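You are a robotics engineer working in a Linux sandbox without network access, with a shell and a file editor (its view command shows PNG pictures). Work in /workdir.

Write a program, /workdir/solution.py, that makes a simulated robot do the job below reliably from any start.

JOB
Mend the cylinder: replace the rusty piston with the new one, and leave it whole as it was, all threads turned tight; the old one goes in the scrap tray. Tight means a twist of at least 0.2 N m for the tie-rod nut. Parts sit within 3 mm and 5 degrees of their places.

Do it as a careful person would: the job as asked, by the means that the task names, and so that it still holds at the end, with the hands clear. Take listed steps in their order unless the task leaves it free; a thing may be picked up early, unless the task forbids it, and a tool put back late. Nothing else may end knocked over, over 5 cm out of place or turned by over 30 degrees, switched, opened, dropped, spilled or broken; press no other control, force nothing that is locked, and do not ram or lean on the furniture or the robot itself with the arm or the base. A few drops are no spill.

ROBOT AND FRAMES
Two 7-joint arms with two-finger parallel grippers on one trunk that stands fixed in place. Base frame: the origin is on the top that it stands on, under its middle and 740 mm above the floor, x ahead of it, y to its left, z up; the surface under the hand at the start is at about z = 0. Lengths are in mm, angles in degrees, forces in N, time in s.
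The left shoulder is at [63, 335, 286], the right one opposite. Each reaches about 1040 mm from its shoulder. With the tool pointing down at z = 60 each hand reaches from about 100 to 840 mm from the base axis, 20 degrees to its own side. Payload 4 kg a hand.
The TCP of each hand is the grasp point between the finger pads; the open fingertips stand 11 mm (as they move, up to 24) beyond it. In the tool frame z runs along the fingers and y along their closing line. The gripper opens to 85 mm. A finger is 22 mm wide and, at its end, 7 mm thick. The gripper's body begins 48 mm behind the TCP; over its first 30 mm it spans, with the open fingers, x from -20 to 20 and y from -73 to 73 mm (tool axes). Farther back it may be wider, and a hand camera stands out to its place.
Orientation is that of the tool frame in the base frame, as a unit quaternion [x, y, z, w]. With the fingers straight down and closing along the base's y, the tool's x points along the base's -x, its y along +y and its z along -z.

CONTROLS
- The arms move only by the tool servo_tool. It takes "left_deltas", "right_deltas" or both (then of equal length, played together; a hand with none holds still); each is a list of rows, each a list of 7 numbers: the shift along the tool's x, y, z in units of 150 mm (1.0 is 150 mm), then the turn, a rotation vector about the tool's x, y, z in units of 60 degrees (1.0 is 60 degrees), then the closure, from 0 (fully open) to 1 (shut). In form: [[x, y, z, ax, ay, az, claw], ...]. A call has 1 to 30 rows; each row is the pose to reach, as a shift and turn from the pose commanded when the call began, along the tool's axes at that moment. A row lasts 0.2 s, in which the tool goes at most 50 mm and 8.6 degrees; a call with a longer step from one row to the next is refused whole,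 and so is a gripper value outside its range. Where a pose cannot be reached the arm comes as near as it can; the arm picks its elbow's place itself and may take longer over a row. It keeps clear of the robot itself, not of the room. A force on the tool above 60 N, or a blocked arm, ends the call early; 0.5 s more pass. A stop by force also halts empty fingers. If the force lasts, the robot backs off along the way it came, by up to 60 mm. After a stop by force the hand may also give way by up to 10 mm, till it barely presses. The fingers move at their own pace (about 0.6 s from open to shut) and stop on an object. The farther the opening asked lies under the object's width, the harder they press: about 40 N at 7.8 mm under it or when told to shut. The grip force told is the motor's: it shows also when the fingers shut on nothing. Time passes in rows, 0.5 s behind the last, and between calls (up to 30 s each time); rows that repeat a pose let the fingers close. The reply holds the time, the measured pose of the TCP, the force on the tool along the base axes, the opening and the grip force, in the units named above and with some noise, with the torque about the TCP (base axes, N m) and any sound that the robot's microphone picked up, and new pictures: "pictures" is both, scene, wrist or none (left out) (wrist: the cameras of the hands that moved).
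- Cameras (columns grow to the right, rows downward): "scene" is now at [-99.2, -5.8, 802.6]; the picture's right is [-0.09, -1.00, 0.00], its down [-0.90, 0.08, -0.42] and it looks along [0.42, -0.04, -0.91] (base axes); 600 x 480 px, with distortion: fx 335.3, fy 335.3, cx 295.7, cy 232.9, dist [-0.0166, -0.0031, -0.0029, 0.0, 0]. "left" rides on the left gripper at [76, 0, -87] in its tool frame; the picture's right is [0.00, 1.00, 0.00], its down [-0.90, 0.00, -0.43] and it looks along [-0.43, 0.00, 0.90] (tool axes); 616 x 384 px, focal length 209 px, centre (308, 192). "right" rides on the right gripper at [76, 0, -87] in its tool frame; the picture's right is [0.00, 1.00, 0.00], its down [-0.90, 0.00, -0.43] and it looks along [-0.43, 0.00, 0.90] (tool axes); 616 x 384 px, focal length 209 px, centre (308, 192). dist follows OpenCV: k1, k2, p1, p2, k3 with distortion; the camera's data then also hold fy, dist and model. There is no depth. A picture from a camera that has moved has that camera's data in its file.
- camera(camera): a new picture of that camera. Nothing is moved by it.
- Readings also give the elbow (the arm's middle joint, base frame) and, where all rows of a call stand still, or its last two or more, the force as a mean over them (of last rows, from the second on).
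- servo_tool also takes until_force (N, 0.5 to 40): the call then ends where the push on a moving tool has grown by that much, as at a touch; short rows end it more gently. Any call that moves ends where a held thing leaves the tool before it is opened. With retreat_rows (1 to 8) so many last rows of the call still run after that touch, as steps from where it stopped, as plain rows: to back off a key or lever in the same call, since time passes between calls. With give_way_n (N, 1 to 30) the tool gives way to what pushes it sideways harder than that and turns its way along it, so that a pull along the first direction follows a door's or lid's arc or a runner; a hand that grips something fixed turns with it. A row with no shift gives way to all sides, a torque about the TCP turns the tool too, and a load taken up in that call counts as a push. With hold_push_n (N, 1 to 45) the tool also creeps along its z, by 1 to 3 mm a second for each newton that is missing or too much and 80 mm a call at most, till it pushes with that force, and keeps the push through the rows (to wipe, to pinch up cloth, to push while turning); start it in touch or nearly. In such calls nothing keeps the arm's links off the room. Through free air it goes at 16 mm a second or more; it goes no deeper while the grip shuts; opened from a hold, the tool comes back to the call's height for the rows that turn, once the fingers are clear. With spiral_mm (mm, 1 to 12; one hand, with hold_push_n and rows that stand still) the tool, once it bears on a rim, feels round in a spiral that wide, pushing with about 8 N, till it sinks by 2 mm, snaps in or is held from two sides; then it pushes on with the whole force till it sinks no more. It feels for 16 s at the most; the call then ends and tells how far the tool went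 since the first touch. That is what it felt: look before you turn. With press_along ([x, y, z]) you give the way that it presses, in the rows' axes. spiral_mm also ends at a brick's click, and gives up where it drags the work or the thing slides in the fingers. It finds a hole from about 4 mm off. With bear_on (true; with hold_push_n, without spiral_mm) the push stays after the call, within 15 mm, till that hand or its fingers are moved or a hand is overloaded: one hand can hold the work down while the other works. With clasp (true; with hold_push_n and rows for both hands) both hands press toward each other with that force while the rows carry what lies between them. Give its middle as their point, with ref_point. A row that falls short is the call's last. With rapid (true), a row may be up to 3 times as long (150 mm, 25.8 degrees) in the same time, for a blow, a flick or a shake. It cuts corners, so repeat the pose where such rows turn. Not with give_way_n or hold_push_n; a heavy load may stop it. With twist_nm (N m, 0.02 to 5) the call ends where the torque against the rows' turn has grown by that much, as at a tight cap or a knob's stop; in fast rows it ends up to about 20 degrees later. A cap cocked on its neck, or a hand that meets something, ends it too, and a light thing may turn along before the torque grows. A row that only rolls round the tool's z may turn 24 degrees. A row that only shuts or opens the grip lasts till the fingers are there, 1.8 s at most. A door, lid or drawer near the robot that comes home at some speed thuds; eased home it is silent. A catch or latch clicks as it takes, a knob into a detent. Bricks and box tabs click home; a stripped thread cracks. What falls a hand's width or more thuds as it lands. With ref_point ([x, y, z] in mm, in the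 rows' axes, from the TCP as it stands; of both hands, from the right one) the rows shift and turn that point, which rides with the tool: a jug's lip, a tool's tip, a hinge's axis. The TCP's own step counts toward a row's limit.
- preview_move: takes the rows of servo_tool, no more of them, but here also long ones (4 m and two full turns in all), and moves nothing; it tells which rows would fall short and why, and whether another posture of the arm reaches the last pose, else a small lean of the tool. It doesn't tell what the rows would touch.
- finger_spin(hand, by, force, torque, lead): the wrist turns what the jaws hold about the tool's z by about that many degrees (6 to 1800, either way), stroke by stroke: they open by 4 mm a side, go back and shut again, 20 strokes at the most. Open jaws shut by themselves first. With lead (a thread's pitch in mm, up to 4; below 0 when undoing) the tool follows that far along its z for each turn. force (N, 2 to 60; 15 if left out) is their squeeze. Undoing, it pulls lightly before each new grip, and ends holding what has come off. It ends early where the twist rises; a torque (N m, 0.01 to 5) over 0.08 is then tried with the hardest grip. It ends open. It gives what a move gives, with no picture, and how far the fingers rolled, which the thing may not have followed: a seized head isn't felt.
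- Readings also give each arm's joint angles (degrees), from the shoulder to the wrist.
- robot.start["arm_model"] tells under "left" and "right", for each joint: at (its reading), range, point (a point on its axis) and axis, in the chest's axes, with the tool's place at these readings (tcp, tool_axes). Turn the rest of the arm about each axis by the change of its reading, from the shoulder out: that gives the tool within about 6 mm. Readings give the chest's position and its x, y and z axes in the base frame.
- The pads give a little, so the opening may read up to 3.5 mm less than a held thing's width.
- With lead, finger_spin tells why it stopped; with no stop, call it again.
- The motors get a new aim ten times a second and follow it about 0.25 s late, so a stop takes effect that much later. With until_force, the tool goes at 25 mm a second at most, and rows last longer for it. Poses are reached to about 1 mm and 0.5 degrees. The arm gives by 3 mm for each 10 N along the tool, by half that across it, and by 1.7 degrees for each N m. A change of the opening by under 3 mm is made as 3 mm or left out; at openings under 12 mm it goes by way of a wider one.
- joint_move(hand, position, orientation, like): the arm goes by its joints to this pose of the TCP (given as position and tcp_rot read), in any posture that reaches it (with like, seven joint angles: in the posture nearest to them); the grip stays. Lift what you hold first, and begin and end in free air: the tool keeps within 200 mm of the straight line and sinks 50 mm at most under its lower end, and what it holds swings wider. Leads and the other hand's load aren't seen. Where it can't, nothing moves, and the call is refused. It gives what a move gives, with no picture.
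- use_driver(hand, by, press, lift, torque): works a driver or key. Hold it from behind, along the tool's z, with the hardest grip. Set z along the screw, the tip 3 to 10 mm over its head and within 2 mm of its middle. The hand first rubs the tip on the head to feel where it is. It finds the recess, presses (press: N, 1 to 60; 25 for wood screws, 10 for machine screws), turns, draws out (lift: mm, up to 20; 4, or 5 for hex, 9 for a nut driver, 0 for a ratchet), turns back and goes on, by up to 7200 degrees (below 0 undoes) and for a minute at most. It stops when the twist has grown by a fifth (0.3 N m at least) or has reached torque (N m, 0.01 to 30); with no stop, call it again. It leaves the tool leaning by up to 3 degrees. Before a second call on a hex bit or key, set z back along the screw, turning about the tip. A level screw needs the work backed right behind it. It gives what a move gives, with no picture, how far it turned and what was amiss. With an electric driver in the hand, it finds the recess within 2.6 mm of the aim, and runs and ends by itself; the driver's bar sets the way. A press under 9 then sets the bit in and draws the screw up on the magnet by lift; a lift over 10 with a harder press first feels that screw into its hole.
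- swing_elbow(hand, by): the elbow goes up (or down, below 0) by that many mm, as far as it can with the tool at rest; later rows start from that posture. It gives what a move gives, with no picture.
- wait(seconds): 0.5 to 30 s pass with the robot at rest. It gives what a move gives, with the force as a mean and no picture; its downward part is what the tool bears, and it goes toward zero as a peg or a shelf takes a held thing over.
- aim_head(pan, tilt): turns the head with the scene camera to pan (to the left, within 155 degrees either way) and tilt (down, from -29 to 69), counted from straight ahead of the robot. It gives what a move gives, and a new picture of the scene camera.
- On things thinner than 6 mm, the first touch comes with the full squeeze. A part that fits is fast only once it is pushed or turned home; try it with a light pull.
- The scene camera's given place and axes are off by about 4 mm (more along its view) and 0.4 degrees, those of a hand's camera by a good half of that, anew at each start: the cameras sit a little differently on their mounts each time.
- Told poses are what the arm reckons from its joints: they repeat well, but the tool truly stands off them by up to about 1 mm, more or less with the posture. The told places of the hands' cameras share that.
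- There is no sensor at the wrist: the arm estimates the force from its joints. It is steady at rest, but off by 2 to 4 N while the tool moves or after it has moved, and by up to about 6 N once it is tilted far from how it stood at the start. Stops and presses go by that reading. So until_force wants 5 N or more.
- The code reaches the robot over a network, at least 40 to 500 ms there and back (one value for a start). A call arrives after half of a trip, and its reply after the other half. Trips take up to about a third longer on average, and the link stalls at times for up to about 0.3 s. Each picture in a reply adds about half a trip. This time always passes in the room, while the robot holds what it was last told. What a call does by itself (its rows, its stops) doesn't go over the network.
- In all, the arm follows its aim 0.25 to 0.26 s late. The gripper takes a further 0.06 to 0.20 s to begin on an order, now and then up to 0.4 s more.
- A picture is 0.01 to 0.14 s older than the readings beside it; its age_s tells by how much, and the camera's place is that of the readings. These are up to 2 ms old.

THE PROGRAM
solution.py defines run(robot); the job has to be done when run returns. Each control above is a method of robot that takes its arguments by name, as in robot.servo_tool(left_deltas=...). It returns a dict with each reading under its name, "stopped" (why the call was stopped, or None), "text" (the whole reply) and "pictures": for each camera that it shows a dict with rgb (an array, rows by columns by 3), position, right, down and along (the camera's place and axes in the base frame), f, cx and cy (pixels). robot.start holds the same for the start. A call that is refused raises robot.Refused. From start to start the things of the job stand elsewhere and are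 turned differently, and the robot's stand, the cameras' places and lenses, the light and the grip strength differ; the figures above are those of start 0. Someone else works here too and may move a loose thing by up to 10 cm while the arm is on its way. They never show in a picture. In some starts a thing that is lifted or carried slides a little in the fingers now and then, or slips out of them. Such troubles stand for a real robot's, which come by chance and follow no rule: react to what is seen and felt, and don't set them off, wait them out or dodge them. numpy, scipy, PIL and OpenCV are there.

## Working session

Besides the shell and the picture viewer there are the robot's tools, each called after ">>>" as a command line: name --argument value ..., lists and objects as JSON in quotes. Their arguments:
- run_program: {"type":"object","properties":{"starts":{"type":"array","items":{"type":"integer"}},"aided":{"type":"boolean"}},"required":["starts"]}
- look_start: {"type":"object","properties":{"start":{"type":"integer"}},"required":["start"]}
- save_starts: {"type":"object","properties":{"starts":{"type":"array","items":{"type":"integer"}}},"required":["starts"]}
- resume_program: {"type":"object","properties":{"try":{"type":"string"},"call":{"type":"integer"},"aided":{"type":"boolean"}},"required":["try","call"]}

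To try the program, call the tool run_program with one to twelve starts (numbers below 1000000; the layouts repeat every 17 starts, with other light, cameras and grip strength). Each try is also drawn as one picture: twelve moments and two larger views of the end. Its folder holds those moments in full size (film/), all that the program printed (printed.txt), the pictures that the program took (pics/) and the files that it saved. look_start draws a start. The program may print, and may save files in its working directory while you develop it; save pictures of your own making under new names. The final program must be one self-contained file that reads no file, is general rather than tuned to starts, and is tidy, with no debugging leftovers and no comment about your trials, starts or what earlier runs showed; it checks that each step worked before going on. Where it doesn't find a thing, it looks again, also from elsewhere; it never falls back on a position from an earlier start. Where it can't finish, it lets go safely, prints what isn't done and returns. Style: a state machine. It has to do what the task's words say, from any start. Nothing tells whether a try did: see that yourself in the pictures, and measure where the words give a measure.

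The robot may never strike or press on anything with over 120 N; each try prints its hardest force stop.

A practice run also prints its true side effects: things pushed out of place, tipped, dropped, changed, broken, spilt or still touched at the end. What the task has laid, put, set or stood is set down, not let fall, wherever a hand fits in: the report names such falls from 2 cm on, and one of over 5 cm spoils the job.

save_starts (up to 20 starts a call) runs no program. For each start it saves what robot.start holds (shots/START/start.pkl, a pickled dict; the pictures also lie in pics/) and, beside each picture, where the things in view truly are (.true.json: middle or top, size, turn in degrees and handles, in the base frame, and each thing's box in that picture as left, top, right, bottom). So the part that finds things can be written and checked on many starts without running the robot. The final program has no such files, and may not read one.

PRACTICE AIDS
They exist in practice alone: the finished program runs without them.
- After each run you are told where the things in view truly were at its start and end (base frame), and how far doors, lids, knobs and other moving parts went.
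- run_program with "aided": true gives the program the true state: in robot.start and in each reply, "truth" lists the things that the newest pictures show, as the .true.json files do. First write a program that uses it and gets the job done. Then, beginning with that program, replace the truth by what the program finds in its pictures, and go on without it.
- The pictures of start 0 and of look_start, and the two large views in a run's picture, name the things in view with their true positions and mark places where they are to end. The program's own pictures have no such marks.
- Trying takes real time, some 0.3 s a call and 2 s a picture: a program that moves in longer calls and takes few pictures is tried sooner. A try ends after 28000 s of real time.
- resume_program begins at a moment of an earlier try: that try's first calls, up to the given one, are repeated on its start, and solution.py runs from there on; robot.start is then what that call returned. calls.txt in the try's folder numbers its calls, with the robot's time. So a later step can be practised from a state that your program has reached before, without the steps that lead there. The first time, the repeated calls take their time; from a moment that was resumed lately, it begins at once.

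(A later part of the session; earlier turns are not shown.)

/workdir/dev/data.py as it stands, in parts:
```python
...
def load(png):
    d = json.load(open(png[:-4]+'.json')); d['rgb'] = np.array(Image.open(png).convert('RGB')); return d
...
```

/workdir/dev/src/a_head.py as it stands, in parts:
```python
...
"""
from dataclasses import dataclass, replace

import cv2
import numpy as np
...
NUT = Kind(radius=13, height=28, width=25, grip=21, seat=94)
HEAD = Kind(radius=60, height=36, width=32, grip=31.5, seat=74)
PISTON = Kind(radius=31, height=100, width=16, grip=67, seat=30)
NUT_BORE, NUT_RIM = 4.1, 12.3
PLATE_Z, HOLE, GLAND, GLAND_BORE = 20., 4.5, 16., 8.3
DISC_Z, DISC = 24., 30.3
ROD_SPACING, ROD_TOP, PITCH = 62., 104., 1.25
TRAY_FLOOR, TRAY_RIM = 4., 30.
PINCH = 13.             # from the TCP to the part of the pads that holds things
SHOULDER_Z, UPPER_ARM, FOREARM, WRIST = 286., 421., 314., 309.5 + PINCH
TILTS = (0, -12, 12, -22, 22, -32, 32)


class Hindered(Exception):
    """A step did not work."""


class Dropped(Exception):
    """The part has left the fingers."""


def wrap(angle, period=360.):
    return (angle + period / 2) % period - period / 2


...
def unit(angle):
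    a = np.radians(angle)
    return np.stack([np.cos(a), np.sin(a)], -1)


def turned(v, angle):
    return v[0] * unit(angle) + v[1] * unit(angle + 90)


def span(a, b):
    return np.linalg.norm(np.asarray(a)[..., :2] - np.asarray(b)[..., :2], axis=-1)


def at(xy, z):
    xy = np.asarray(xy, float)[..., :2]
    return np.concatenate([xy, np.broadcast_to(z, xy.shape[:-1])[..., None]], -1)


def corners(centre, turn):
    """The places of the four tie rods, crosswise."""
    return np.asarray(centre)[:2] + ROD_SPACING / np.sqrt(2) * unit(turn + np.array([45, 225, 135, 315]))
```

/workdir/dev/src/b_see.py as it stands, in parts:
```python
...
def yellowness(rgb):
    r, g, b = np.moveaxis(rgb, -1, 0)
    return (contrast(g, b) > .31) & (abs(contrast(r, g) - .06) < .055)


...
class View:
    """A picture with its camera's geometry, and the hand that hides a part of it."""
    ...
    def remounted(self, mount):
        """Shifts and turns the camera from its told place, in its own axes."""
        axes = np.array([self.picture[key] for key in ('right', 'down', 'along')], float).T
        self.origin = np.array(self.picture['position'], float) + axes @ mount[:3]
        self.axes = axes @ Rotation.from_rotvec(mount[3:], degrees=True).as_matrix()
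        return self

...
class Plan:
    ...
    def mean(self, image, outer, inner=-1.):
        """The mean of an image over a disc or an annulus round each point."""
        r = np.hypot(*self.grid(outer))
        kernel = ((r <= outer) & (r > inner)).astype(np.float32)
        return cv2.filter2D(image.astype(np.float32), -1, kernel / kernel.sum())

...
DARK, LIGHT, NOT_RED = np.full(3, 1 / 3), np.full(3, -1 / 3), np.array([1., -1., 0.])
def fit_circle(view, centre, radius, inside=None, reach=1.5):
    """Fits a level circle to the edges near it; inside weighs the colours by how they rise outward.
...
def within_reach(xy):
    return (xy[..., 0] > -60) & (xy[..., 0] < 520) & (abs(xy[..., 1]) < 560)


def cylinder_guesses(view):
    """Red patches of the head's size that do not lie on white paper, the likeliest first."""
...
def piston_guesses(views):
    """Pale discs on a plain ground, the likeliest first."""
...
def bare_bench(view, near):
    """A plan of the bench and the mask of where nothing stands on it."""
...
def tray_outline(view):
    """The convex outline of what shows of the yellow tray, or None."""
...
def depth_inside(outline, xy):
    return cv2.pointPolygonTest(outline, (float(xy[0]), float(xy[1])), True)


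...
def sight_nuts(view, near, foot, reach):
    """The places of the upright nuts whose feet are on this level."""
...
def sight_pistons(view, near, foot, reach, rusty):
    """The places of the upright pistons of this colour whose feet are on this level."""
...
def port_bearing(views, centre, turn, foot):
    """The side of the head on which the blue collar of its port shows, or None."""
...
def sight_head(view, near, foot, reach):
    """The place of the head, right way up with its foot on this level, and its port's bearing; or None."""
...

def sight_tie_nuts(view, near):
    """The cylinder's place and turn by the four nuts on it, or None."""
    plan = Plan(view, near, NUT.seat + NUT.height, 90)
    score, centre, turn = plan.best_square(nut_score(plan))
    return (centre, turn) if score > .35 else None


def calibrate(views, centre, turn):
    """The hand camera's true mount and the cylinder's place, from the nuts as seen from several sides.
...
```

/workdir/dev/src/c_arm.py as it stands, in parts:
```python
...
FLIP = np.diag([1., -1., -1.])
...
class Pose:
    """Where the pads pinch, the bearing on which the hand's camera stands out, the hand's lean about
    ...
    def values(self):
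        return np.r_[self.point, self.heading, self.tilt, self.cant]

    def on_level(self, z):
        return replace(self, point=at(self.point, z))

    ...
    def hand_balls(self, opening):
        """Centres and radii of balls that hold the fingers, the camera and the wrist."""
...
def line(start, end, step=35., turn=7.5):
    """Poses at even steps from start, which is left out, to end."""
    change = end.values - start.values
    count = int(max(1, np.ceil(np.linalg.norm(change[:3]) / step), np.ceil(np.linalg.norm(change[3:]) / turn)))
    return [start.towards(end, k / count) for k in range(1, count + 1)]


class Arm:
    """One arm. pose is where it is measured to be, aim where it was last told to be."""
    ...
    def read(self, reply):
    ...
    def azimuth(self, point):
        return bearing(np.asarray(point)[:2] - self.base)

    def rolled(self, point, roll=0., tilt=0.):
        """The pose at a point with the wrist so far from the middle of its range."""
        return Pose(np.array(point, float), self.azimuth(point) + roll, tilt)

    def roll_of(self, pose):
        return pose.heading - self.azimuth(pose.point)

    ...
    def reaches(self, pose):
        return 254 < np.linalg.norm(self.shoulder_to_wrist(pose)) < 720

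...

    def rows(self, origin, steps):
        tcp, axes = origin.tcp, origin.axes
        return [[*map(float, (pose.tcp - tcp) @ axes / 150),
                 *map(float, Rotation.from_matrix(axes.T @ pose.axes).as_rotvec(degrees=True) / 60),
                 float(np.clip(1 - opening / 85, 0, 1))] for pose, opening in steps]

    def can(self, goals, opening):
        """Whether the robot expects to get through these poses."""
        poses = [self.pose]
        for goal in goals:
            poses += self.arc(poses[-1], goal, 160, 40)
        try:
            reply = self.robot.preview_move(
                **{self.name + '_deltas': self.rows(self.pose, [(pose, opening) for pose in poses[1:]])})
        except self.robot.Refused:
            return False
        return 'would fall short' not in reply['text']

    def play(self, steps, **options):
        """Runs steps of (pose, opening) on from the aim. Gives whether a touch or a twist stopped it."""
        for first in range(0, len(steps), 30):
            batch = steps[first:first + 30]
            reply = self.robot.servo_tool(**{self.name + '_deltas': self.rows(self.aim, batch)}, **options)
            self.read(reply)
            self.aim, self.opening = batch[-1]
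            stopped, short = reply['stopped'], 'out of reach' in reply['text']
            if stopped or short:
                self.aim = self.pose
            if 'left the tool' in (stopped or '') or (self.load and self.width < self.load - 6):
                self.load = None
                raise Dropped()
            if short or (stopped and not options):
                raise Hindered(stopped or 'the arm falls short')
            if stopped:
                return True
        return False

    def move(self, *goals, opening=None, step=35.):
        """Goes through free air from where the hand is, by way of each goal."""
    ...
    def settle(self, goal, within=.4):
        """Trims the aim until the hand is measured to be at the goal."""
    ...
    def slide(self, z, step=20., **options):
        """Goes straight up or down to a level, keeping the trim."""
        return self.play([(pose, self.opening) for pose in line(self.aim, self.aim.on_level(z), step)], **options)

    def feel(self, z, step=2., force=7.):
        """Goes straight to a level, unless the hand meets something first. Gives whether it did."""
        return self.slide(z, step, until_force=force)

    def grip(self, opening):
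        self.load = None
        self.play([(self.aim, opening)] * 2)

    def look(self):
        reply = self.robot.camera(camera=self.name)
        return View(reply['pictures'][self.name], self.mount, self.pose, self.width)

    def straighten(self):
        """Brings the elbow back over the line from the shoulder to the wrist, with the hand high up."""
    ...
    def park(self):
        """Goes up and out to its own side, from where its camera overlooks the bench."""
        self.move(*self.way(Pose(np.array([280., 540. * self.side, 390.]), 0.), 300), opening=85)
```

View /tmp/a.png

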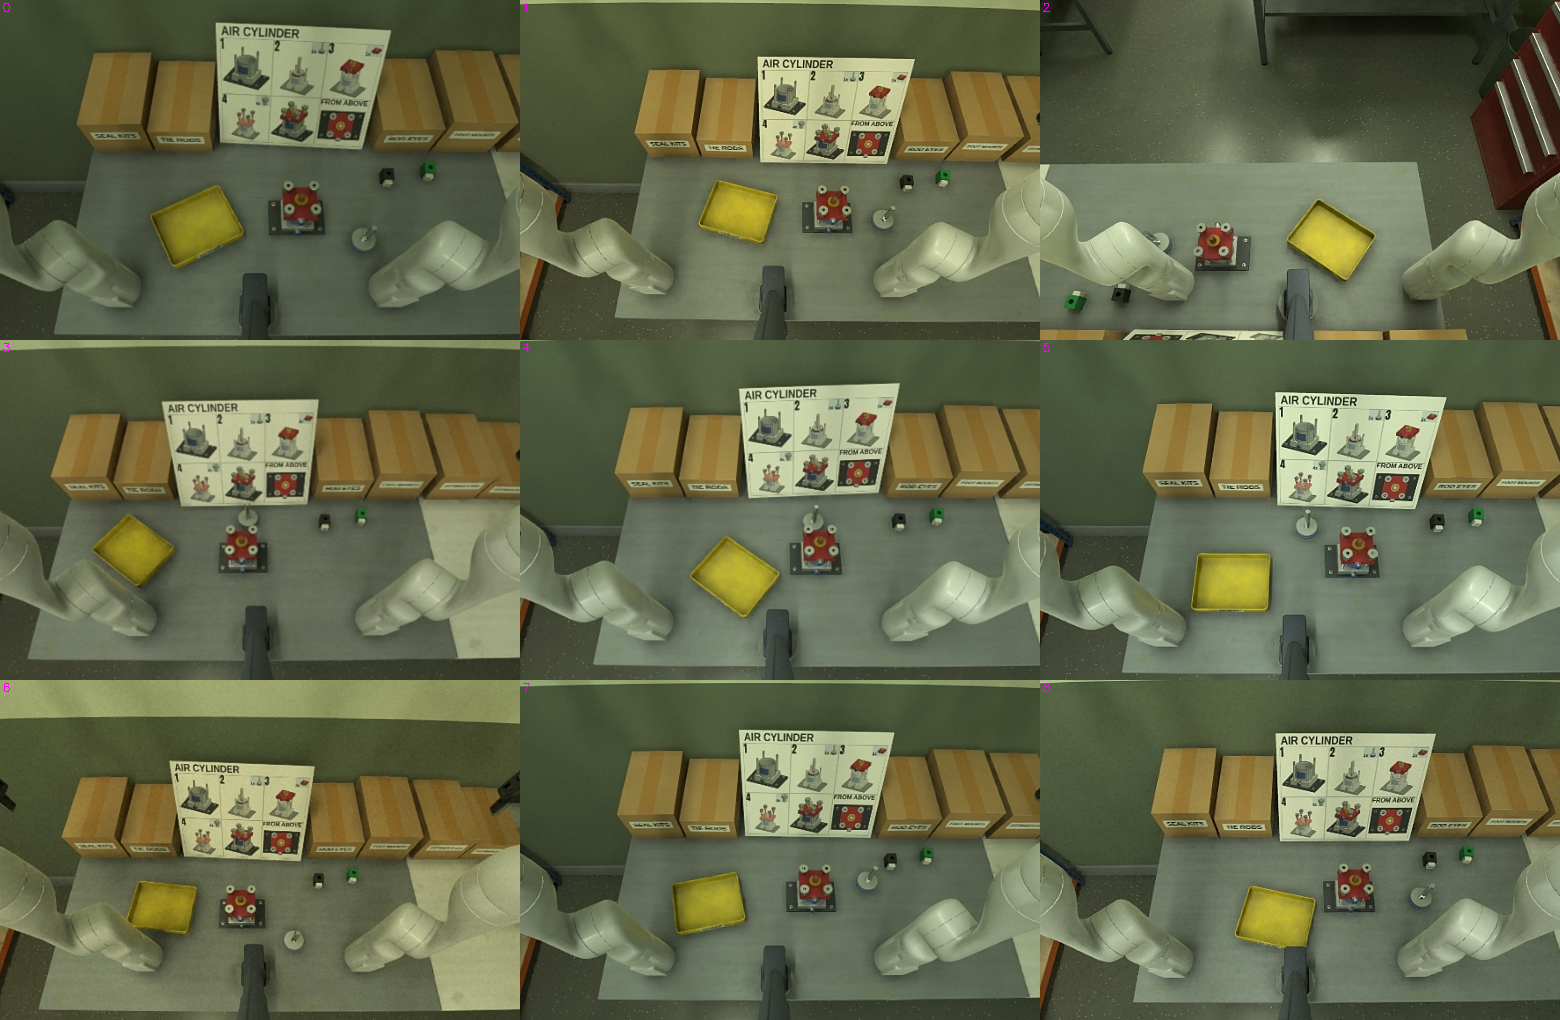

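View /tmp/b.png

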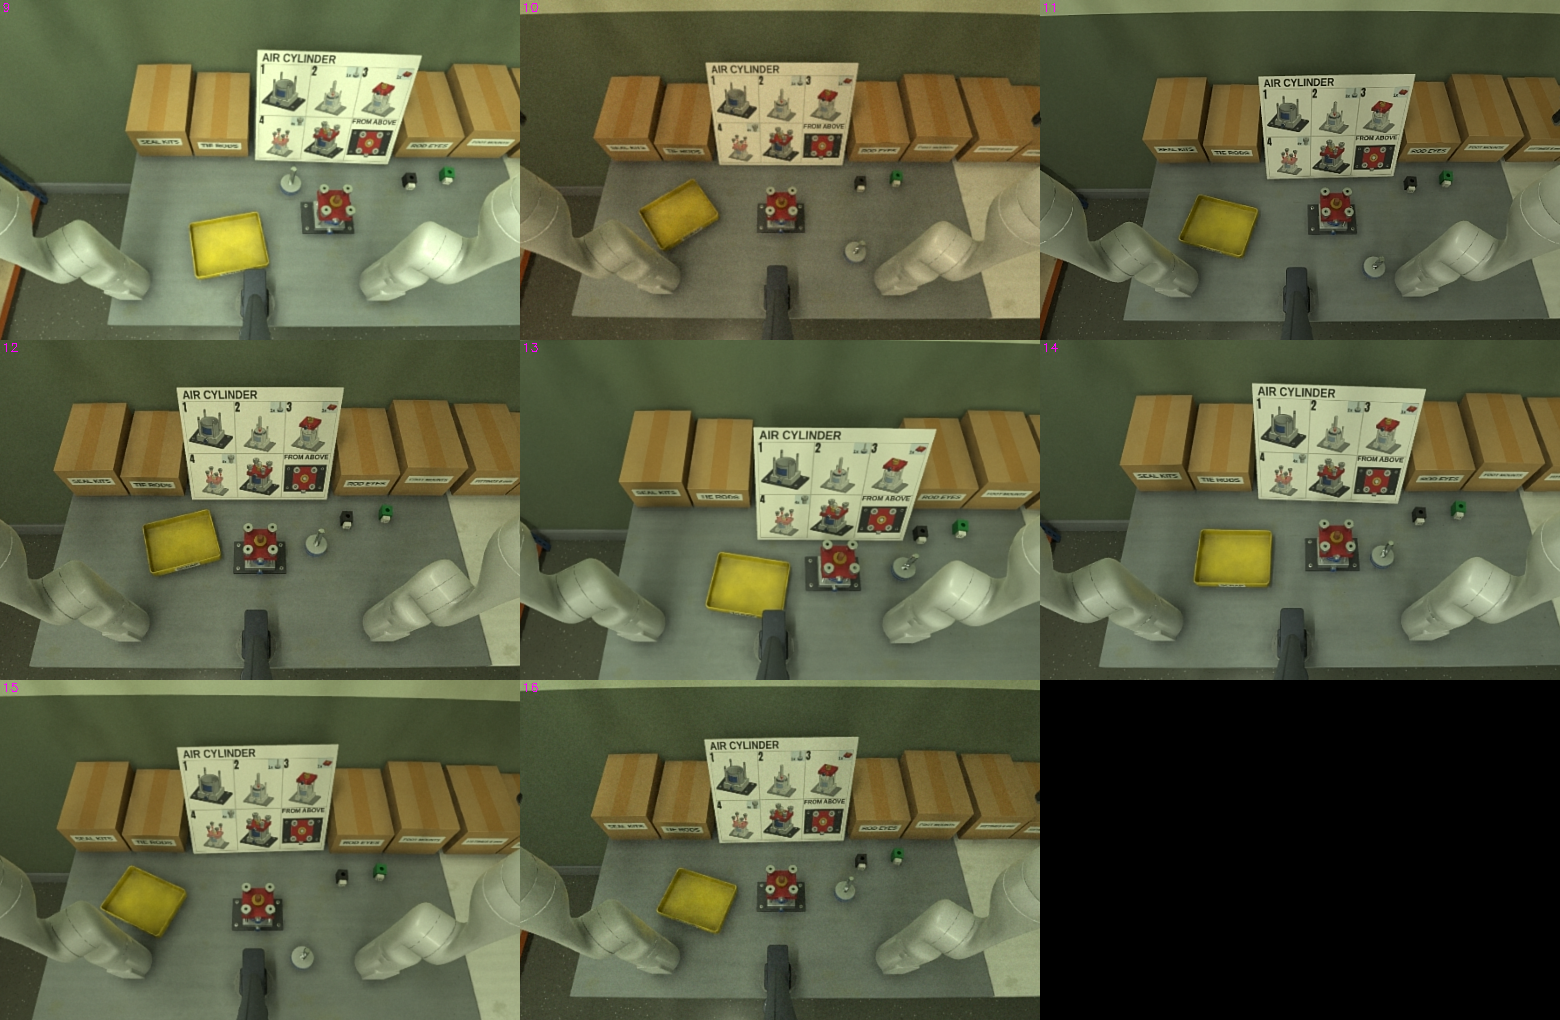

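```bash
cd /workdir; python3 - <<'E'
import re
p='dev/src/a_head.py'; s=open(p).read()
s=s.replace("from dataclasses import dataclass, replace\n","from dataclasses import dataclass, replace\nfrom enum import Enum, auto\n")
s=s.replace("TILTS = (0, -12, 12, -22, 22, -32, 32)\n","""TILTS = (0, -12, 12, -22, 22, -32, 32)
ROLLS = (0, -40, 40, -80, 80, -120, 120, -160, 160)
CARRY = 148.            # level of a carried part's foot
TRAVEL = 170.           # level of the empty hand's pads
THREAD = 2200.          # turn of a nut from its seat to the end of the thread
TIGHT = .2              # N m
""")
open(p,'w').write(s)

p='dev/src/b_see.py'; s=open(p).read()
s=s.replace('''def sight_tie_nuts(view, near):''','''def sight_hold(view, kind):
    """How far the marks on a held part show from where they belong, along and across the hand; or None."""
    marks = {NUT: [((0, 0), NUT.height, NUT_BORE, DARK)],
             PISTON: [((0, 0), DISC_Z, DISC, None)],
             HEAD: [((ROD_SPACING / 2, side * ROD_SPACING / 2), PLATE_Z, HOLE, NOT_RED) for side in (-1, 1)]}
    pose, offsets = view.pose, []
    for mark, height, radius, inside in marks[kind]:
        place = pose.point + at(turned(mark, pose.heading), height - kind.grip)
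        centre, size, share = fit_circle(view, place, radius, inside, 3.)
        if share < .35 or abs(size - radius) > 1.5:
            return None
        offsets.append(turned(centre - place, -pose.heading))
    return np.array(offsets)


def sight_tie_nuts(view, near):''')
open(p,'w').write(s)

p='dev/src/c_arm.py'; s=open(p).read()
old=s[s.index("    def rows(self"):s.index("    def can(self")]
new='''    def rows(self, origin, steps):
        tcp, axes, rows, before = origin.tcp, origin.axes, [], np.zeros(3)
        for pose, opening in steps:
            turn = Rotation.from_matrix(axes.T @ pose.axes).as_rotvec(degrees=True)
            other_way = turn * (1 - 360 / max(np.linalg.norm(turn), 1e-6))
            before = turn = min(turn, other_way, key=lambda t: np.linalg.norm(t - before))
            rows.append(np.r_[(pose.tcp - tcp) @ axes / 150, turn / 60, np.clip(1 - opening / 85, 0, 1)].tolist())
        return rows

'''
s=s.replace(old,new)
s=s.replace('''    def look(self):''','''    def steady_twist(self):
        self.read(self.robot.wait(seconds=2.))
        return self.twist

    def look(self):''')
s=s.replace('''0.), 300), opening=85)
''','''0.), 300), opening=85)
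        self.straighten()
''')
open(p,'w').write(s)
E
cat > dev/src/d_job.py <<'E'

# ---------------------------------------------------------------- the bench and the parts

class Place(Enum):
    CYLINDER = auto()
    BENCH = auto()
    TRAY = auto()
    HAND = auto()
    LOST = auto()


@dataclass(eq=False)
class Part:
    name: str
    kind: Kind
    place: Place
    xy: np.ndarray              # where it is, or was last
    foot: float
    port: float = 0.            # the bearing of the head's port
    spot: np.ndarray = None     # the room kept for it on the bench


@dataclass(eq=False)
class Nut(Part):
    rod: np.ndarray = None
    tilt: float = 0.            # of the hand that turns it, between the headings low and high
    low: float = None
    high: float = None
    undone: float = 0.          # how far it is turned off its seat
    twist: float = 0.           # with which it was tightened again

    def grasp(self, heading, undone):
        rise = np.clip(undone, 0, THREAD + 100) / 360 * PITCH
        return Pose(at(self.rod, NUT.seat + NUT.grip + rise), heading, self.tilt)


class Bench:
    """What a picture shows of the bench: where it is bare, and where things of unknown height stand."""

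    def __init__(self, view, near, columns):
        self.plan, bare = bare_bench(view, near)
        known = bare | ndimage.binary_dilation(yellowness(self.plan.rgb), iterations=6)
        eye = view.origin
        for xy, radius, top in columns:
            for z in np.linspace(0, top, 5):
                known |= span(self.plan.xy, eye[:2] + (xy - eye[:2]) * eye[2] / (eye[2] - z)) < radius + 20
        self.room_map = self.plan.pitch * ndimage.distance_transform_edt(bare)
        self.gap_map = self.plan.pitch * (ndimage.distance_transform_edt(known)
                                          - ndimage.distance_transform_edt(~known))

    def lookup(self, image, xy):
        cells = (xy[:, :2] - self.plan.xy[0, 0]) / self.plan.pitch
        return ndimage.map_coordinates(image, cells.T, order=0, mode='nearest')

    def room(self, xy):
        """The distances from points to the edge of the bare bench."""
        return self.lookup(self.room_map, xy)

    def gap(self, points):
        """The distances from points to the unknown things, taken as high as they are deep, and more."""
        out = self.lookup(self.gap_map, points)
        return np.hypot(out.clip(0), (points[:, 2] - (100 - out).clip(100, 270)).clip(0))


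def patch(centre, half, pitch):
    steps = np.arange(-half, half + 1, pitch)
    return np.asarray(centre)[:2] + np.stack(np.meshgrid(steps, steps), -1).reshape(-1, 2)


# ---------------------------------------------------------------- the job

class State(Enum):
    SURVEY = auto()
    MEASURE = auto()
    REMOVE_NUT = auto()
    REMOVE_HEAD = auto()
    SCRAP_PISTON = auto()
    FIT_PISTON = auto()
    FIT_HEAD = auto()
    FIT_NUT = auto()
    INSPECT = auto()
    SEARCH = auto()
    DONE = auto()


class Job:
    def __init__(self, robot):
        self.robot = robot
        self.arms = [Arm(robot, name) for name in ('left', 'right')]
        self.arm = self.main = None         # the arm that is at work, and the one that does the fitting
        self.centre = self.turn = self.port = self.tray = self.bench = self.scene = None
        self.nuts, self.head, self.old, self.new = [], None, None, None
        self.guesses, self.held, self.hold = [], None, None
        self.inspected, self.failures = False, 0

    @property
    def parts(self):
        return [part for part in (*self.nuts, self.head, self.old, self.new) if part]

    # ------------------------------------------------------------ planning

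    def columns(self, skip=None):
        """The known things, as upright columns of (place, radius, top)."""
        columns = [(self.centre, 62., 130.), (self.centre, 90., 15.)]
        for part in self.parts:
            if part is not skip and part.place in (Place.BENCH, Place.TRAY):
                columns.append((part.xy, part.kind.radius, part.foot + part.kind.height))
            elif part is not skip and part.spot is not None:
                columns.append((part.spot, part.kind.radius, part.kind.height))
        return columns

    def headroom(self, pose, opening, part):
        """The least gap between the hand and the things round the part that it handles."""
        centres, radii = pose.hand_balls(opening)
        gaps = [self.bench.gap(centres)]
        for xy, radius, top in self.columns(part):
            if span(xy, pose.point) > 50:
                gaps.append(np.hypot((span(centres, xy) - radius).clip(0), (centres[:, 2] - top).clip(0)))
        return float((np.min(gaps, 0) - radii).min())

    def reachable(self, poses, part):
        """Those of the poses to which the arm can bring its hand down, the handiest first."""
        arm, opening = self.arm, part.kind.width + 20

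        def cost(pose):
            return (2 * abs(pose.tilt) + .15 * abs(arm.roll_of(pose))
                    + 3 * max(0., 20 - self.headroom(pose, opening, part)))

        for pose in sorted((p for p in poses if arm.reaches(p) and abs(arm.roll_of(p)) <= 185), key=cost):
            if arm.can(arm.way(pose, CARRY + part.kind.grip), opening):
                yield pose

    def poses_at(self, xy, z, tilts=TILTS):
        return [self.arm.rolled(at(xy, z), roll, tilt) for tilt in tilts for roll in ROLLS]

    def grasps(self, part):
        z = part.foot + part.kind.grip
        if part.kind is HEAD:
            return [Pose(at(part.xy, z), part.port + 90 * k, tilt) for tilt in TILTS for k in range(-6, 7)]
        return self.poses_at(part.xy, z)

    def plan(self, part, puts, picks=None):
        """A grasp of the part, and a pose among those that puts gives for that grasp."""
        for pick in self.reachable(picks or self.grasps(part), part):
            for put in puts(pick):
                return pick, put
        raise OutOfReach(f'the {part.name} is out of reach')

    def bench_puts(self, part, tilt):
        """Poses that put a part on the bare bench, as near to the cylinder as there is room."""
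        kind, xy = part.kind, patch(self.centre, 420, 12)
        room = np.min([self.bench.room(xy), [-depth_inside(self.tray, p) for p in xy],
                       *[span(xy, arm.base) - 110 for arm in self.arms],
                       *[span(xy, c) - radius for c, radius, _ in self.columns(part)]], 0) - kind.radius
        out = span(xy, self.main.base)
        cost = span(xy, self.centre) + 6 * (35 - room).clip(0) + 2 * (abs(out - 420) - 140).clip(0)
        if part.spot is not None:
            cost -= 100 * (span(xy, part.spot) < 1)
        cost[(room < 10) | ~within_reach(xy)] = np.inf
        while np.isfinite(cost.min()):
            spot = xy[cost.argmin()]
            poses = [pose for pose in self.poses_at(spot, kind.grip, [tilt])[:5]
                     if self.headroom(pose, kind.width + 20, part) > 15]
            cost[span(xy, spot) < (30 if poses else 1)] = np.inf
            yield from self.reachable(poses, part)

    def tray_puts(self, tilt):
        """Poses that stand the old piston in the tray, as near to its middle as the arm gets."""
        xy = patch(self.tray.mean((0, 1)), 100, 10)
        depth = np.array([depth_inside(self.tray, p) for p in xy])
        cost = np.where(depth > PISTON.radius + 20, span(xy, xy[depth > depth.max() - 6].mean(0)), np.inf)
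        while np.isfinite(cost.min()):
            spot = xy[cost.argmin()]
            cost[span(xy, spot) < 20] = np.inf
            yield from self.reachable(self.poses_at(spot, TRAY_FLOOR + PISTON.grip, [tilt])[:5], self.old)

    def plan_strokes(self, nut):
        """Finds the most upright hand and the widest swing of the wrist with which a nut can be turned."""
        arm, point = self.arm, at(nut.rod, NUT.seat + NUT.grip)
        swings = [(tilt, middle - half, middle + half) for tilt in TILTS for half in (110, 80, 50)
                  for middle in (0, -35, 35, -70, 70, -105, 105, -135, 135) if abs(middle) + half <= 185]
        for tilt, low, high in sorted(swings, key=lambda s: abs(s[0]) - (s[2] - s[1]) / 8):
            poses = [arm.rolled(point, roll, tilt) for roll in np.linspace(low - 5, high + 5, 5)]
            if all(map(arm.reaches, poses)) and arm.can(arm.way(poses[0], TRAVEL) + poses[1:], NUT.width + 9):
                nut.tilt, nut.low, nut.high = tilt, arm.azimuth(point) + low, arm.azimuth(point) + high
                return
        raise Hindered('a nut is out of reach')

    # ------------------------------------------------------------ looking

    def use(self, arm):
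        if self.arm not in (arm, None):
            self.arm.park()
        self.arm = arm

    def look_from(self, xy, z, rolls=ROLLS):
        """A picture from above a place, or None if the hand can't get there."""
        arm = self.arm
        for pose in [arm.rolled(at(xy, z), roll, tilt) for tilt in TILTS for roll in rolls]:
            way = arm.way(pose, TRAVEL)
            if arm.reaches(pose) and arm.can(way, 50):
                arm.move(*way, opening=50)
                return arm.look()
        return None

    def sight(self, part, view, near, foot, reach):
        """The part's place and its port's bearing, if it shows upright on this level near a place."""
        if part.kind is HEAD:
            return sight_head(view, near, foot, reach)
        if part.kind is PISTON:
            found = sight_pistons(view, near, foot, reach, rusty=part is self.old)
        else:
            others = [nut.xy for nut in self.nuts if nut is not part and nut.place is not Place.LOST]
            found = [xy for xy in sight_nuts(view, near, foot, reach) if all(span(xy, o) > 15 for o in others)]
        return (min(found, key=lambda xy: span(xy, near)), 0.) if found else None

    def follow(self, part):
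        """Looks at a part that should be under the hand. Gives how far from there it is."""
        seen = self.sight(part, self.arm.look(), part.xy, part.foot, 110)
        if seen is None:
            part.place = Place.LOST
            raise Hindered(f'the {part.name} is not where it was')
        moved = span(seen[0], part.xy) + abs(wrap(seen[1] - part.port))
        part.xy, part.port = seen[0], part.port + wrap(seen[1] - part.port)
        return moved

    # ------------------------------------------------------------ handling

    def lower_round(self, part, pose, opening):
        """Brings the open fingers down round a part."""
        arm = self.arm
        over = pose.on_level(part.foot + part.kind.height + 25)
        if span(arm.pose.point, pose.point) > 20 or abs(arm.pose.heading - pose.heading) > 20:
            arm.move(*arm.way(over, TRAVEL), opening=opening)
        arm.settle(over)
        if arm.feel(pose.z, 5, 9):
            raise Hindered(f'the fingers met something on the way to the {part.name}')

    def close_on(self, part):
        arm = self.arm
        arm.grip(part.kind.width - 10)
        if not -4.5 < arm.width - part.kind.width < 3:
            raise Hindered(f'the fingers missed the {part.name}')

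    def lift(self, part, free):
        """Draws the gripped part up gently until its foot is free, and then to the level for carrying."""
        arm, kind = self.arm, part.kind
        arm.load, self.held, part.place = arm.width, part, Place.HAND
        if arm.feel(free + kind.grip, 5, 20):
            raise Hindered(f'the {part.name} is stuck')
        arm.slide(CARRY + kind.grip)

    def fetch(self, part, puts, picks=None):
        """Picks a loose part up, following it if it is moved. Gives the pose at which to put it."""
        arm, kind = self.arm, part.kind
        top, opening = part.foot + kind.height, kind.width + 20
        for _ in range(6):
            pick, put = self.plan(part, puts, picks and picks())
            askew = pick.heading - part.port
            arm.move(*arm.way(pick.on_level(top + 90), TRAVEL), opening=opening)
            if self.follow(part) > 12:
                continue
            arm.move(Pose(at(part.xy, top + 30), part.port + askew, pick.tilt))
            if self.follow(part) > 3:
                continue
            self.lower_round(part, Pose(at(part.xy, pick.z), part.port + askew, pick.tilt), opening)
            self.close_on(part)
            self.hold = sight_hold(arm.look(), kind)
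            note('hold', self.hold)
            if self.hold is None or abs(self.hold).max() > 3:
                raise Hindered(f'the {part.name} sits askew in the fingers')
            self.lift(part, part.foot + 15)
            return put
        raise Hindered(f'the {part.name} does not keep still')

    def carry_to(self, pose):
        self.arm.move(pose.on_level(CARRY + self.held.kind.grip))

    def check_hold(self):
        hold = sight_hold(self.arm.look(), self.held.kind)
        note('hold now', hold)
        if hold is None or abs(hold - self.hold).max() > 1:
            raise Hindered(f'the {self.held.name} has slid in the fingers')

    def let_go(self, place, foot):
        arm, part = self.arm, self.held
        arm.grip(part.kind.width + 10)
        self.held, part.place, part.xy, part.foot = None, place, arm.pose.point[:2], foot
        arm.slide(foot + part.kind.height + 25)

    def put_down(self, pose, place=Place.BENCH):
        """Stands the held part on the bench or in the tray."""
        arm, part = self.arm, self.held
        self.carry_to(pose)
        arm.slide(pose.z + 45)
        if arm.feel(pose.z + 14, 5, 9) or not arm.feel(pose.z - 12):
            raise Hindered(f'the {part.name} did not come to stand')
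        if part.kind is HEAD:
            part.port = arm.pose.heading - self.askew
        self.let_go(place, pose.z - part.kind.grip)

    def insert(self, pose, mouth, deep):
        """Lowers the held part onto the cylinder, trying round about if it stays higher than deep."""
        arm = self.arm
        for shift in [(0, 0), (1.2, 0), (-1.2, 0), (0, 1.2), (0, -1.2), (2.4, 0), (-2.4, 0)]:
            over = Pose(at(pose.point[:2] + turned(shift, pose.heading), mouth + 5), pose.heading, pose.tilt)
            arm.slide(over.z)
            arm.settle(over, .3)
            touched = arm.feel(pose.z - 6)
            if touched and arm.pose.z > deep:
                touched = arm.feel(pose.z - 6, 1, 10)
            if touched and arm.pose.z < deep:
                return
            mouth = max(mouth, arm.pose.z) if arm.pose.z < mouth + 3 else arm.pose.z
        raise Hindered(f'the {self.held.name} does not go on')

    # ------------------------------------------------------------ turning nuts

    def roll_to(self, nut, heading, undone, opening):
        """The steps that roll the hand about a nut's axis."""
        start = nut.grasp(self.arm.aim.heading, nut.undone)
        poses = [start] + line(start, nut.grasp(heading, undone), turn=7.5 if nut.tilt else 22.5)
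        return [(pose, opening) for pose in poses]

    def regrip(self, nut, heading):
        arm = self.arm
        if abs(arm.aim.heading - heading) > 2:
            steps = self.roll_to(nut, heading, nut.undone, NUT.width + 9)
            arm.play([(steps[0][0], arm.opening)] + steps + steps[-1:])
        self.close_on(nut)

    def wind(self, nut, heading, **options):
        """Turns the gripped nut with the hand to a heading. Gives whether it met a twist."""
        arm, start = self.arm, self.arm.aim.heading
        stopped = arm.play(self.roll_to(nut, heading, nut.undone + heading - start, arm.opening), **options)
        nut.undone += arm.aim.heading - start
        return stopped

    def caught(self):
        """Whether the thread holds the gripped nut against a light pull."""
        return self.arm.feel(self.arm.aim.z + 8, 1.5)

    def tighten(self, nut):
        """Turns a nut on a little. Gives the twist that it then bears."""
        arm = self.arm
        start = (nut.low + nut.high) / 2 + 25
        self.regrip(nut, start)
        arm.play([(pose, arm.opening) for pose in line(arm.aim, replace(arm.aim, heading=start - 45), turn=3)],
                 twist_nm=.5)
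        nut.undone += arm.aim.heading - start
        loaded = arm.steady_twist()
        arm.grip(NUT.width + 9)
        return loaded - arm.steady_twist()

    # ------------------------------------------------------------ the states

    def survey(self):
        """Clears the view and finds the cylinder, the tray and the new piston roughly."""
        for arm in sorted(self.arms, key=lambda a: -a.side * a.pose.point[1]):
            arm.park()
        self.arm = None
        pan, tilt = [(0, 69), (0, 55), (40, 65), (-40, 65)][self.failures % 4]
        self.scene = View(self.robot.aim_head(pan=pan, tilt=tilt)['pictures']['scene'])
        views = [self.scene] + [arm.look() for arm in self.arms]
        self.guesses = [xy for view in views for xy in cylinder_guesses(view)]
        self.tray = next((tray for tray in map(tray_outline, views) if tray is not None), None)
        pistons = piston_guesses(views)
        if not self.guesses or not pistons or self.tray is None:
            raise Hindered('the cylinder, the new piston and the tray are not all in sight')
        self.new = Part('new piston', PISTON, Place.BENCH, pistons[0], 0.)

    def measure(self):
        """Looks at the cylinder from several sides, to place it exactly and to true the hand's camera."""
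        guess = self.guesses.pop(0)

        def strain(arm):
            def tilt(xy, z):
                return next((abs(t) for t in TILTS if arm.reaches(arm.rolled(at(xy, z), 0, t))), 60)
            return (3 * max(tilt(xy, NUT.seat + NUT.grip) for xy in guess + 50 * unit(np.arange(0, 360, 45)))
                    + tilt(self.tray.mean((0, 1)), PISTON.grip) + tilt(self.new.xy, PISTON.grip)
                    + abs(span(guess, arm.base) - 420) / 30)

        self.use(min(self.arms, key=strain))
        arm = self.arm
        view = self.look_from(guess, 320)
        seen = view and sight_tie_nuts(view, guess)
        if not seen:
            raise Hindered('the cylinder is not there')
        arm.straighten()
        views = [self.look_from(seen[0], 240)]
        for roll in (-120, -40, 40, 120):
            pose = arm.rolled(at(seen[0], TRAVEL), roll)
            if arm.can([pose], 50):
                arm.move(pose)
                views.append(arm.look())
        mount, centre, turn, misfit = calibrate(views, *seen)
        port = port_bearing([view.remounted(mount) for view in views], centre, turn, HEAD.seat)
        note('calibrated', mount, centre, turn, misfit, port)
        if misfit > .6 or port is None:
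            raise Hindered('the cylinder does not look as it should')
        arm.mount, self.main, self.centre, self.turn, self.port = mount, arm, centre, turn, port
        self.nuts = [Nut('nut', NUT, Place.CYLINDER, xy, NUT.seat, rod=xy) for xy in corners(centre, turn)]
        self.head = Part('head', HEAD, Place.CYLINDER, centre, HEAD.seat, port)
        self.old = Part('rusty piston', PISTON, Place.CYLINDER, centre, PISTON.seat)
        self.bench = Bench(self.scene, centre, self.columns())
        arm.move(arm.rolled(at(centre, TRAVEL + 20)))

    def remove_nut(self):
        self.use(self.main)
        arm, nut = self.arm, next(nut for nut in self.nuts if nut.place is Place.CYLINDER)
        if self.head.spot is None:
            self.head.spot = self.plan(self.head, lambda pick: self.bench_puts(self.head, pick.tilt))[1].point[:2]
        if nut.low is None:
            self.plan_strokes(nut)
        put = next(self.bench_puts(nut, nut.tilt), None)
        if put is None:
            raise Hindered('there is no room for a nut')
        self.lower_round(nut, nut.grasp(nut.low, nut.undone), NUT.width + 9)
        while True:
            self.regrip(nut, nut.low)
            self.wind(nut, nut.high)
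            if nut.undone > THREAD - 300 and not self.caught():
                break
            if nut.undone > THREAD + 1500:
                nut.undone = THREAD / 2
                raise Hindered('a nut does not come off')
        nut.undone = THREAD
        self.lift(nut, ROD_TOP + 12)
        self.put_down(put)

    def remove_head(self):
        self.use(self.main)
        pick, put = self.plan(self.head, lambda grasp: self.bench_puts(self.head, grasp.tilt))
        self.lower_round(self.head, pick, HEAD.width + 13)
        self.close_on(self.head)
        self.askew = pick.heading - self.head.port
        self.lift(self.head, PISTON.seat + PISTON.height + 4)
        self.put_down(put)

    def scrap_piston(self):
        arm, old = self.arm, self.old
        if old.place is Place.CYLINDER:
            pick, put = self.plan(old, lambda grasp: self.tray_puts(grasp.tilt))
            self.lower_round(old, pick, PISTON.width + 20)
            self.close_on(old)
            self.lift(old, ROD_TOP + 4)
        else:
            put = self.fetch(old, lambda grasp: self.tray_puts(grasp.tilt))
        for _ in range(4):
            self.carry_to(put)
            tray = tray_outline(arm.look())
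            if tray is None:
                raise Hindered('the tray is not where it was')
            note('tray depth', depth_inside(tray, put.point))
            if depth_inside(tray, put.point) > PISTON.radius + 12:
                return self.put_down(put, Place.TRAY)
            self.tray = tray
            put = next(self.tray_puts(put.tilt), put)
        raise Hindered('the piston can not be brought over the tray')

    def fit_piston(self):
        new = self.new
        seated = PISTON.seat + PISTON.grip
        try:
            self.use(self.main)
            put = self.fetch(new, lambda grasp: self.reachable(self.poses_at(self.centre, seated, [grasp.tilt]), new))
        except OutOfReach:
            self.use(next(arm for arm in self.arms if arm is not self.main))
            return self.put_down(self.fetch(new, lambda grasp: self.bench_puts(new, grasp.tilt)))
        self.carry_to(put)
        self.check_hold()
        self.insert(put, ROD_TOP + PISTON.grip, seated + 6)
        self.let_go(Place.CYLINDER, PISTON.seat)

    def fit_head(self):
        self.use(self.main)
        head, seated = self.head, HEAD.seat + HEAD.grip

        def puts(grasp):
            self.askew = grasp.heading - head.port
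            return self.reachable([Pose(at(self.centre, seated), self.port + self.askew + 360 * k, grasp.tilt)
                                   for k in range(-2, 3)], head)

        put = self.fetch(head, puts)
        self.carry_to(put)
        self.check_hold()
        self.insert(put, PISTON.seat + PISTON.height + HEAD.grip, seated + 5)
        self.let_go(Place.CYLINDER, HEAD.seat)
        head.port, head.spot = self.port, None
        self.arm.slide(TRAVEL)
        note('head seen', self.sight(head, self.arm.look(), self.centre, HEAD.seat, 20))

    def fit_nut(self):
        self.use(self.main)
        arm, nut = self.arm, next(nut for nut in self.nuts if nut.twist < TIGHT)
        if nut.place is Place.CYLINDER:
            self.lower_round(nut, nut.grasp(nut.high, nut.undone), NUT.width + 9)
        else:
            put = nut.grasp(nut.high, THREAD)
            self.fetch(nut, lambda grasp: [put], lambda: self.poses_at(nut.xy, nut.foot + NUT.grip, [nut.tilt]))
            self.carry_to(put)
            self.check_hold()
            self.insert(put, ROD_TOP + NUT.grip, ROD_TOP + NUT.grip + 3)
            nut.undone = THREAD - 300
            self.wind(nut, nut.low)
            if not self.caught():
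                raise Hindered('a nut does not take the thread')
            arm.load, self.held, nut.place, nut.xy, nut.foot = None, None, Place.CYLINDER, nut.rod, NUT.seat
            nut.undone += 300
        while nut.twist < TIGHT:
            if nut.undone < -1200:
                nut.undone = 0.
                raise Hindered('a nut does not get tight')
            self.regrip(nut, nut.high)
            if self.wind(nut, nut.low, twist_nm=.3) or nut.undone < 0:
                nut.twist = self.tighten(nut)
                note('twist', nut.twist, nut.undone)
        arm.slide(TRAVEL)

    def inspect(self):
        self.use(self.main)
        view = self.look_from(self.centre, TRAVEL + 20)
        note('nuts', [span(xy, corners(self.centre, self.turn)).min() for xy in sight_nuts(view, self.centre, NUT.seat, 60)])
        view = self.look_from(self.old.xy, 200)
        note('old', self.old.xy, self.sight(self.old, view, self.old.xy, TRAY_FLOOR, 60))
        self.inspected = True

    def search(self):
        """Looks for a part that was dropped or moved, first where it was last and then round about."""
        part = next(part for part in self.parts if part.place is Place.LOST)
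        for shift in [(0, 0), *(110 * unit(np.arange(0, 360, 90)))]:
            near = part.xy + shift
            view = self.look_from(near, 220)
            for place, foot in [(Place.CYLINDER, part.kind.seat + 8 * (part.kind is NUT)), (Place.BENCH, 0.)]:
                seen = view and self.sight(part, view, near, foot, 110)
                if seen and (place is Place.BENCH or span(seen[0], getattr(part, 'rod', self.centre)) < 4):
                    part.place, part.foot, (part.xy, part.port) = place, foot, seen
                    return
        raise Hindered(f'the {part.name} is not to be found')

    # ------------------------------------------------------------ the machine

    def next_state(self):
        if self.main is None:
            return State.MEASURE if self.guesses and self.new else State.SURVEY
        if any(part.place is Place.LOST for part in self.parts):
            return State.SEARCH
        if self.new.place is not Place.CYLINDER:
            if any(nut.place is Place.CYLINDER for nut in self.nuts):
                return State.REMOVE_NUT
            if self.head.place is Place.CYLINDER:
                return State.REMOVE_HEAD
        if self.old.place is not Place.TRAY:
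            return State.SCRAP_PISTON
        if self.new.place is not Place.CYLINDER:
            return State.FIT_PISTON
        if self.head.place is not Place.CYLINDER:
            return State.FIT_HEAD
        if any(nut.twist < TIGHT for nut in self.nuts):
            return State.FIT_NUT
        return State.DONE if self.inspected else State.INSPECT

    def recover(self):
        """Leaves the hand empty and clear of the work."""
        arm, part = self.arm, self.held
        if arm is None:
            return
        if part and arm.load:
            arm.slide(max(arm.aim.z, CARRY + part.kind.grip))
            self.put_down(next(self.bench_puts(part, round(arm.aim.tilt))))
        elif part:
            self.held, part.place, part.xy = None, Place.LOST, arm.pose.point[:2]
        arm.grip(max(arm.width + 9, arm.opening))
        arm.slide(max(arm.aim.z, TRAVEL))

    def run(self):
        state, troubled = State.SURVEY, False
        while state is not State.DONE and self.failures < 6:
            note('STATE', state.name)
            try:
                if troubled:
                    self.recover()
                else:
                    getattr(self, state.name.lower())()
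                troubled = False
            except (Hindered, Dropped, self.robot.Refused) as trouble:
                print(f'{state.name}: {trouble}')
                self.failures, troubled = self.failures + 1, True
            state = self.next_state()
        if self.arm:
            self.arm.park()
        print('The cylinder is mended.' if state is State.DONE else f'Not done: {state.name}')


def run(robot):
    Job(robot).run()
E
python3 - <<'E'
p='/workdir/dev/src/a_head.py'; s=open(p).read()
s=s.replace('''class Dropped(Exception):''','''class OutOfReach(Hindered):
    """The arm at work has no way to do a step."""


class Dropped(Exception):''')
open(p,'w').write(s)
p='/workdir/dev/src/c_arm.py'; s=open(p).read()
s=s.replace("raise Dropped()","raise Dropped('the part has slipped out of the fingers')")
open(p,'w').write(s)
E
cat > dev/src/z_dev.py <<'E'


# ---------------------------------------------------------------- development only
import json as _json, traceback as _tb
np.set_printoptions(precision=2, suppress=True, linewidth=250)
_log = open('log.txt', 'w', buffering=1)
_print = print


def note(*a):
    _print('#', *[round(float(x), 2) if isinstance(x, float) else str(x).replace('\n', '') for x in a], file=_log)


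def print(*a):
    note('PRINT', *a)
    _print(*a)


class _Proxy:
    def __init__(s, robot):
        s.r, s.start, s.Refused, s.n, s.hand, s.truth = robot, robot.start, robot.Refused, 0, 'left', open('truth.jsonl', 'w', buffering=1)

    def __getattr__(s, name):
        def call(**kw):
            s.n += 1
            s.hand = kw.get('hand') or next((k[:-7] for k in kw if k.endswith('_deltas')), s.hand)
            if kw.get('camera') in ('left', 'right'): s.hand = kw['camera']
            rows = kw.get(s.hand + '_deltas')
            args = ' '.join(f'{k}={v}' for k, v in kw.items() if not k.endswith('_deltas') and k not in ('position', 'orientation', 'like', 'hand'))
            if rows: args += f' n={len(rows)} o={85 * (1 - rows[-1][6]):.0f}'
            try:
                r = getattr(s.r, name)(**kw)
            except s.Refused as e:
                _print(s.n, name, args, 'REFUSED', e, file=_log); raise
            h = s.hand
            extra = ' | '.join(l for l in r['text'].split('\n') if not l.startswith(('time_s', 'left_', 'right_', 'chest', 'head pan', h + ' joints allow', 'stopped')))
            if name == 'preview_move':
                _print(s.n, 'preview', h[0], args, ('SHORT ' + extra[:150]) if 'would fall short' in r['text'] else 'ok', file=_log)
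            elif name == 'camera' or h + '_position' not in r:
                _print(s.n, name, args, file=_log)
            else:
                A = Rotation.from_quat(r[h + '_tcp_rot']).as_matrix()
                p = np.array(r[h + '_position']) + PINCH * A[:, 2]
                e = Rotation.from_matrix(A @ FLIP).as_euler('ZXY', degrees=True)
                _print(s.n, f"t{r['time_s']}", name[:5], h[0], args, 'p %.1f %.1f %.1f h%.1f t%.1f c%.1f' % (*p, e[0], -e[2], e[1]), 'F', *r[h + '_ft_force'], 'Mz', r[h + '_moment'][2],
                       'w', r[h + '_grip_width'], r[h + '_grip_force'], 'q', *[int(q) for q in r[h + '_joint angles']], (r['stopped'] or '')[:40], extra[:200], file=_log)
            if r.get('pictures'):
                T = [t for t in r.get('truth', []) if any(k in t['name'] for k in ('nut', 'head', 'piston', 'tray'))]
                _print(_json.dumps(dict(n=s.n, cam=list(r['pictures']), truth=T)), file=s.truth)
                if T: _print('  T', '; '.join('%s %s y%s t%s' % (t['name'].replace('tie-rod ', '').replace('cylinder ', '').replace(' piston', ''), ','.join('%g' % x for x in t.get('centre', t.get('top'))), t.get('yaw'), t.get('tilt')) for t in T), file=_log)
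            return r
        return call


_run, _look = run, Arm.look


def _logged_look(self):
    view = _look(self)
    _print(_json.dumps(dict(n=self.robot.n, pose=self.pose.values.tolist(), width=self.width, mount=list(self.mount))), file=self.robot.truth)
    return view


Arm.look = _logged_look


def run(robot):
    try:
        _run(_Proxy(robot))
    except Exception:
        note(_tb.format_exc().replace('\n', ' || '))
        _print(_tb.format_exc()[-600:])
E
cat > dev/build.sh <<'E'
#!/bin/bash
# build.sh dev | final
cd /workdir/dev/src
if [ "$1" = final ]; then
  cat a_head.py b_see.py c_arm.py d_job.py | grep -vE '^\s*note\(' > /workdir/solution.py
else
  cat a_head.py b_see.py c_arm.py d_job.py z_dev.py > /workdir/solution.py
fi
python3 -m py_compile /workdir/solution.py && python3 -m pyflakes /workdir/solution.py 2>/dev/null; wc -l /workdir/solution.py; rm -rf /workdir/__pycache__
E
chmod +x dev/build.sh; dev/build.sh dev; grep -n "arm_model" -A0 dev/*.py | head -3; python3 -c "
import pickle; d=pickle.load(open('/workdir/shots/0/start.pkl','rb')); print(d['arm_model']['left'].keys(), d['arm_model']['left']['point'][0]); print({k:v for k,v in d['pictures']['scene'].items() if k!='rgb'})"
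```

```text
1298 /workdir/solution.py
dev/kin.py:15:            p,R,pts,ax=fk(d['arm_model'][h],np.zeros(7))
--
dev/plib.py:14:        s.base = np.array(robot.start['arm_model'][name]['point'][0][:2])
dict_keys(['at', 'range', 'point', 'axis', 'slides', 'tcp', 'tool_axes']) [60.0, 330.0, -128.3]
{'position': array([-99.2,  -5.8, 802.6]), 'right': array([-0.093 , -0.9957,  0.    ]), 'down': array([-0.9034,  0.0844, -0.4203]), 'along': array([ 0.4185, -0.0391, -0.9074]), 'f': 335.3, 'cx': 295.7, 'cy': 232.9, 'fy': 335.3, 'dist': array([-0.0166, -0.0031, -0.0029,  0.    ,  0.    ]), 'model': 'radial', 'age_s': 0.046}
```

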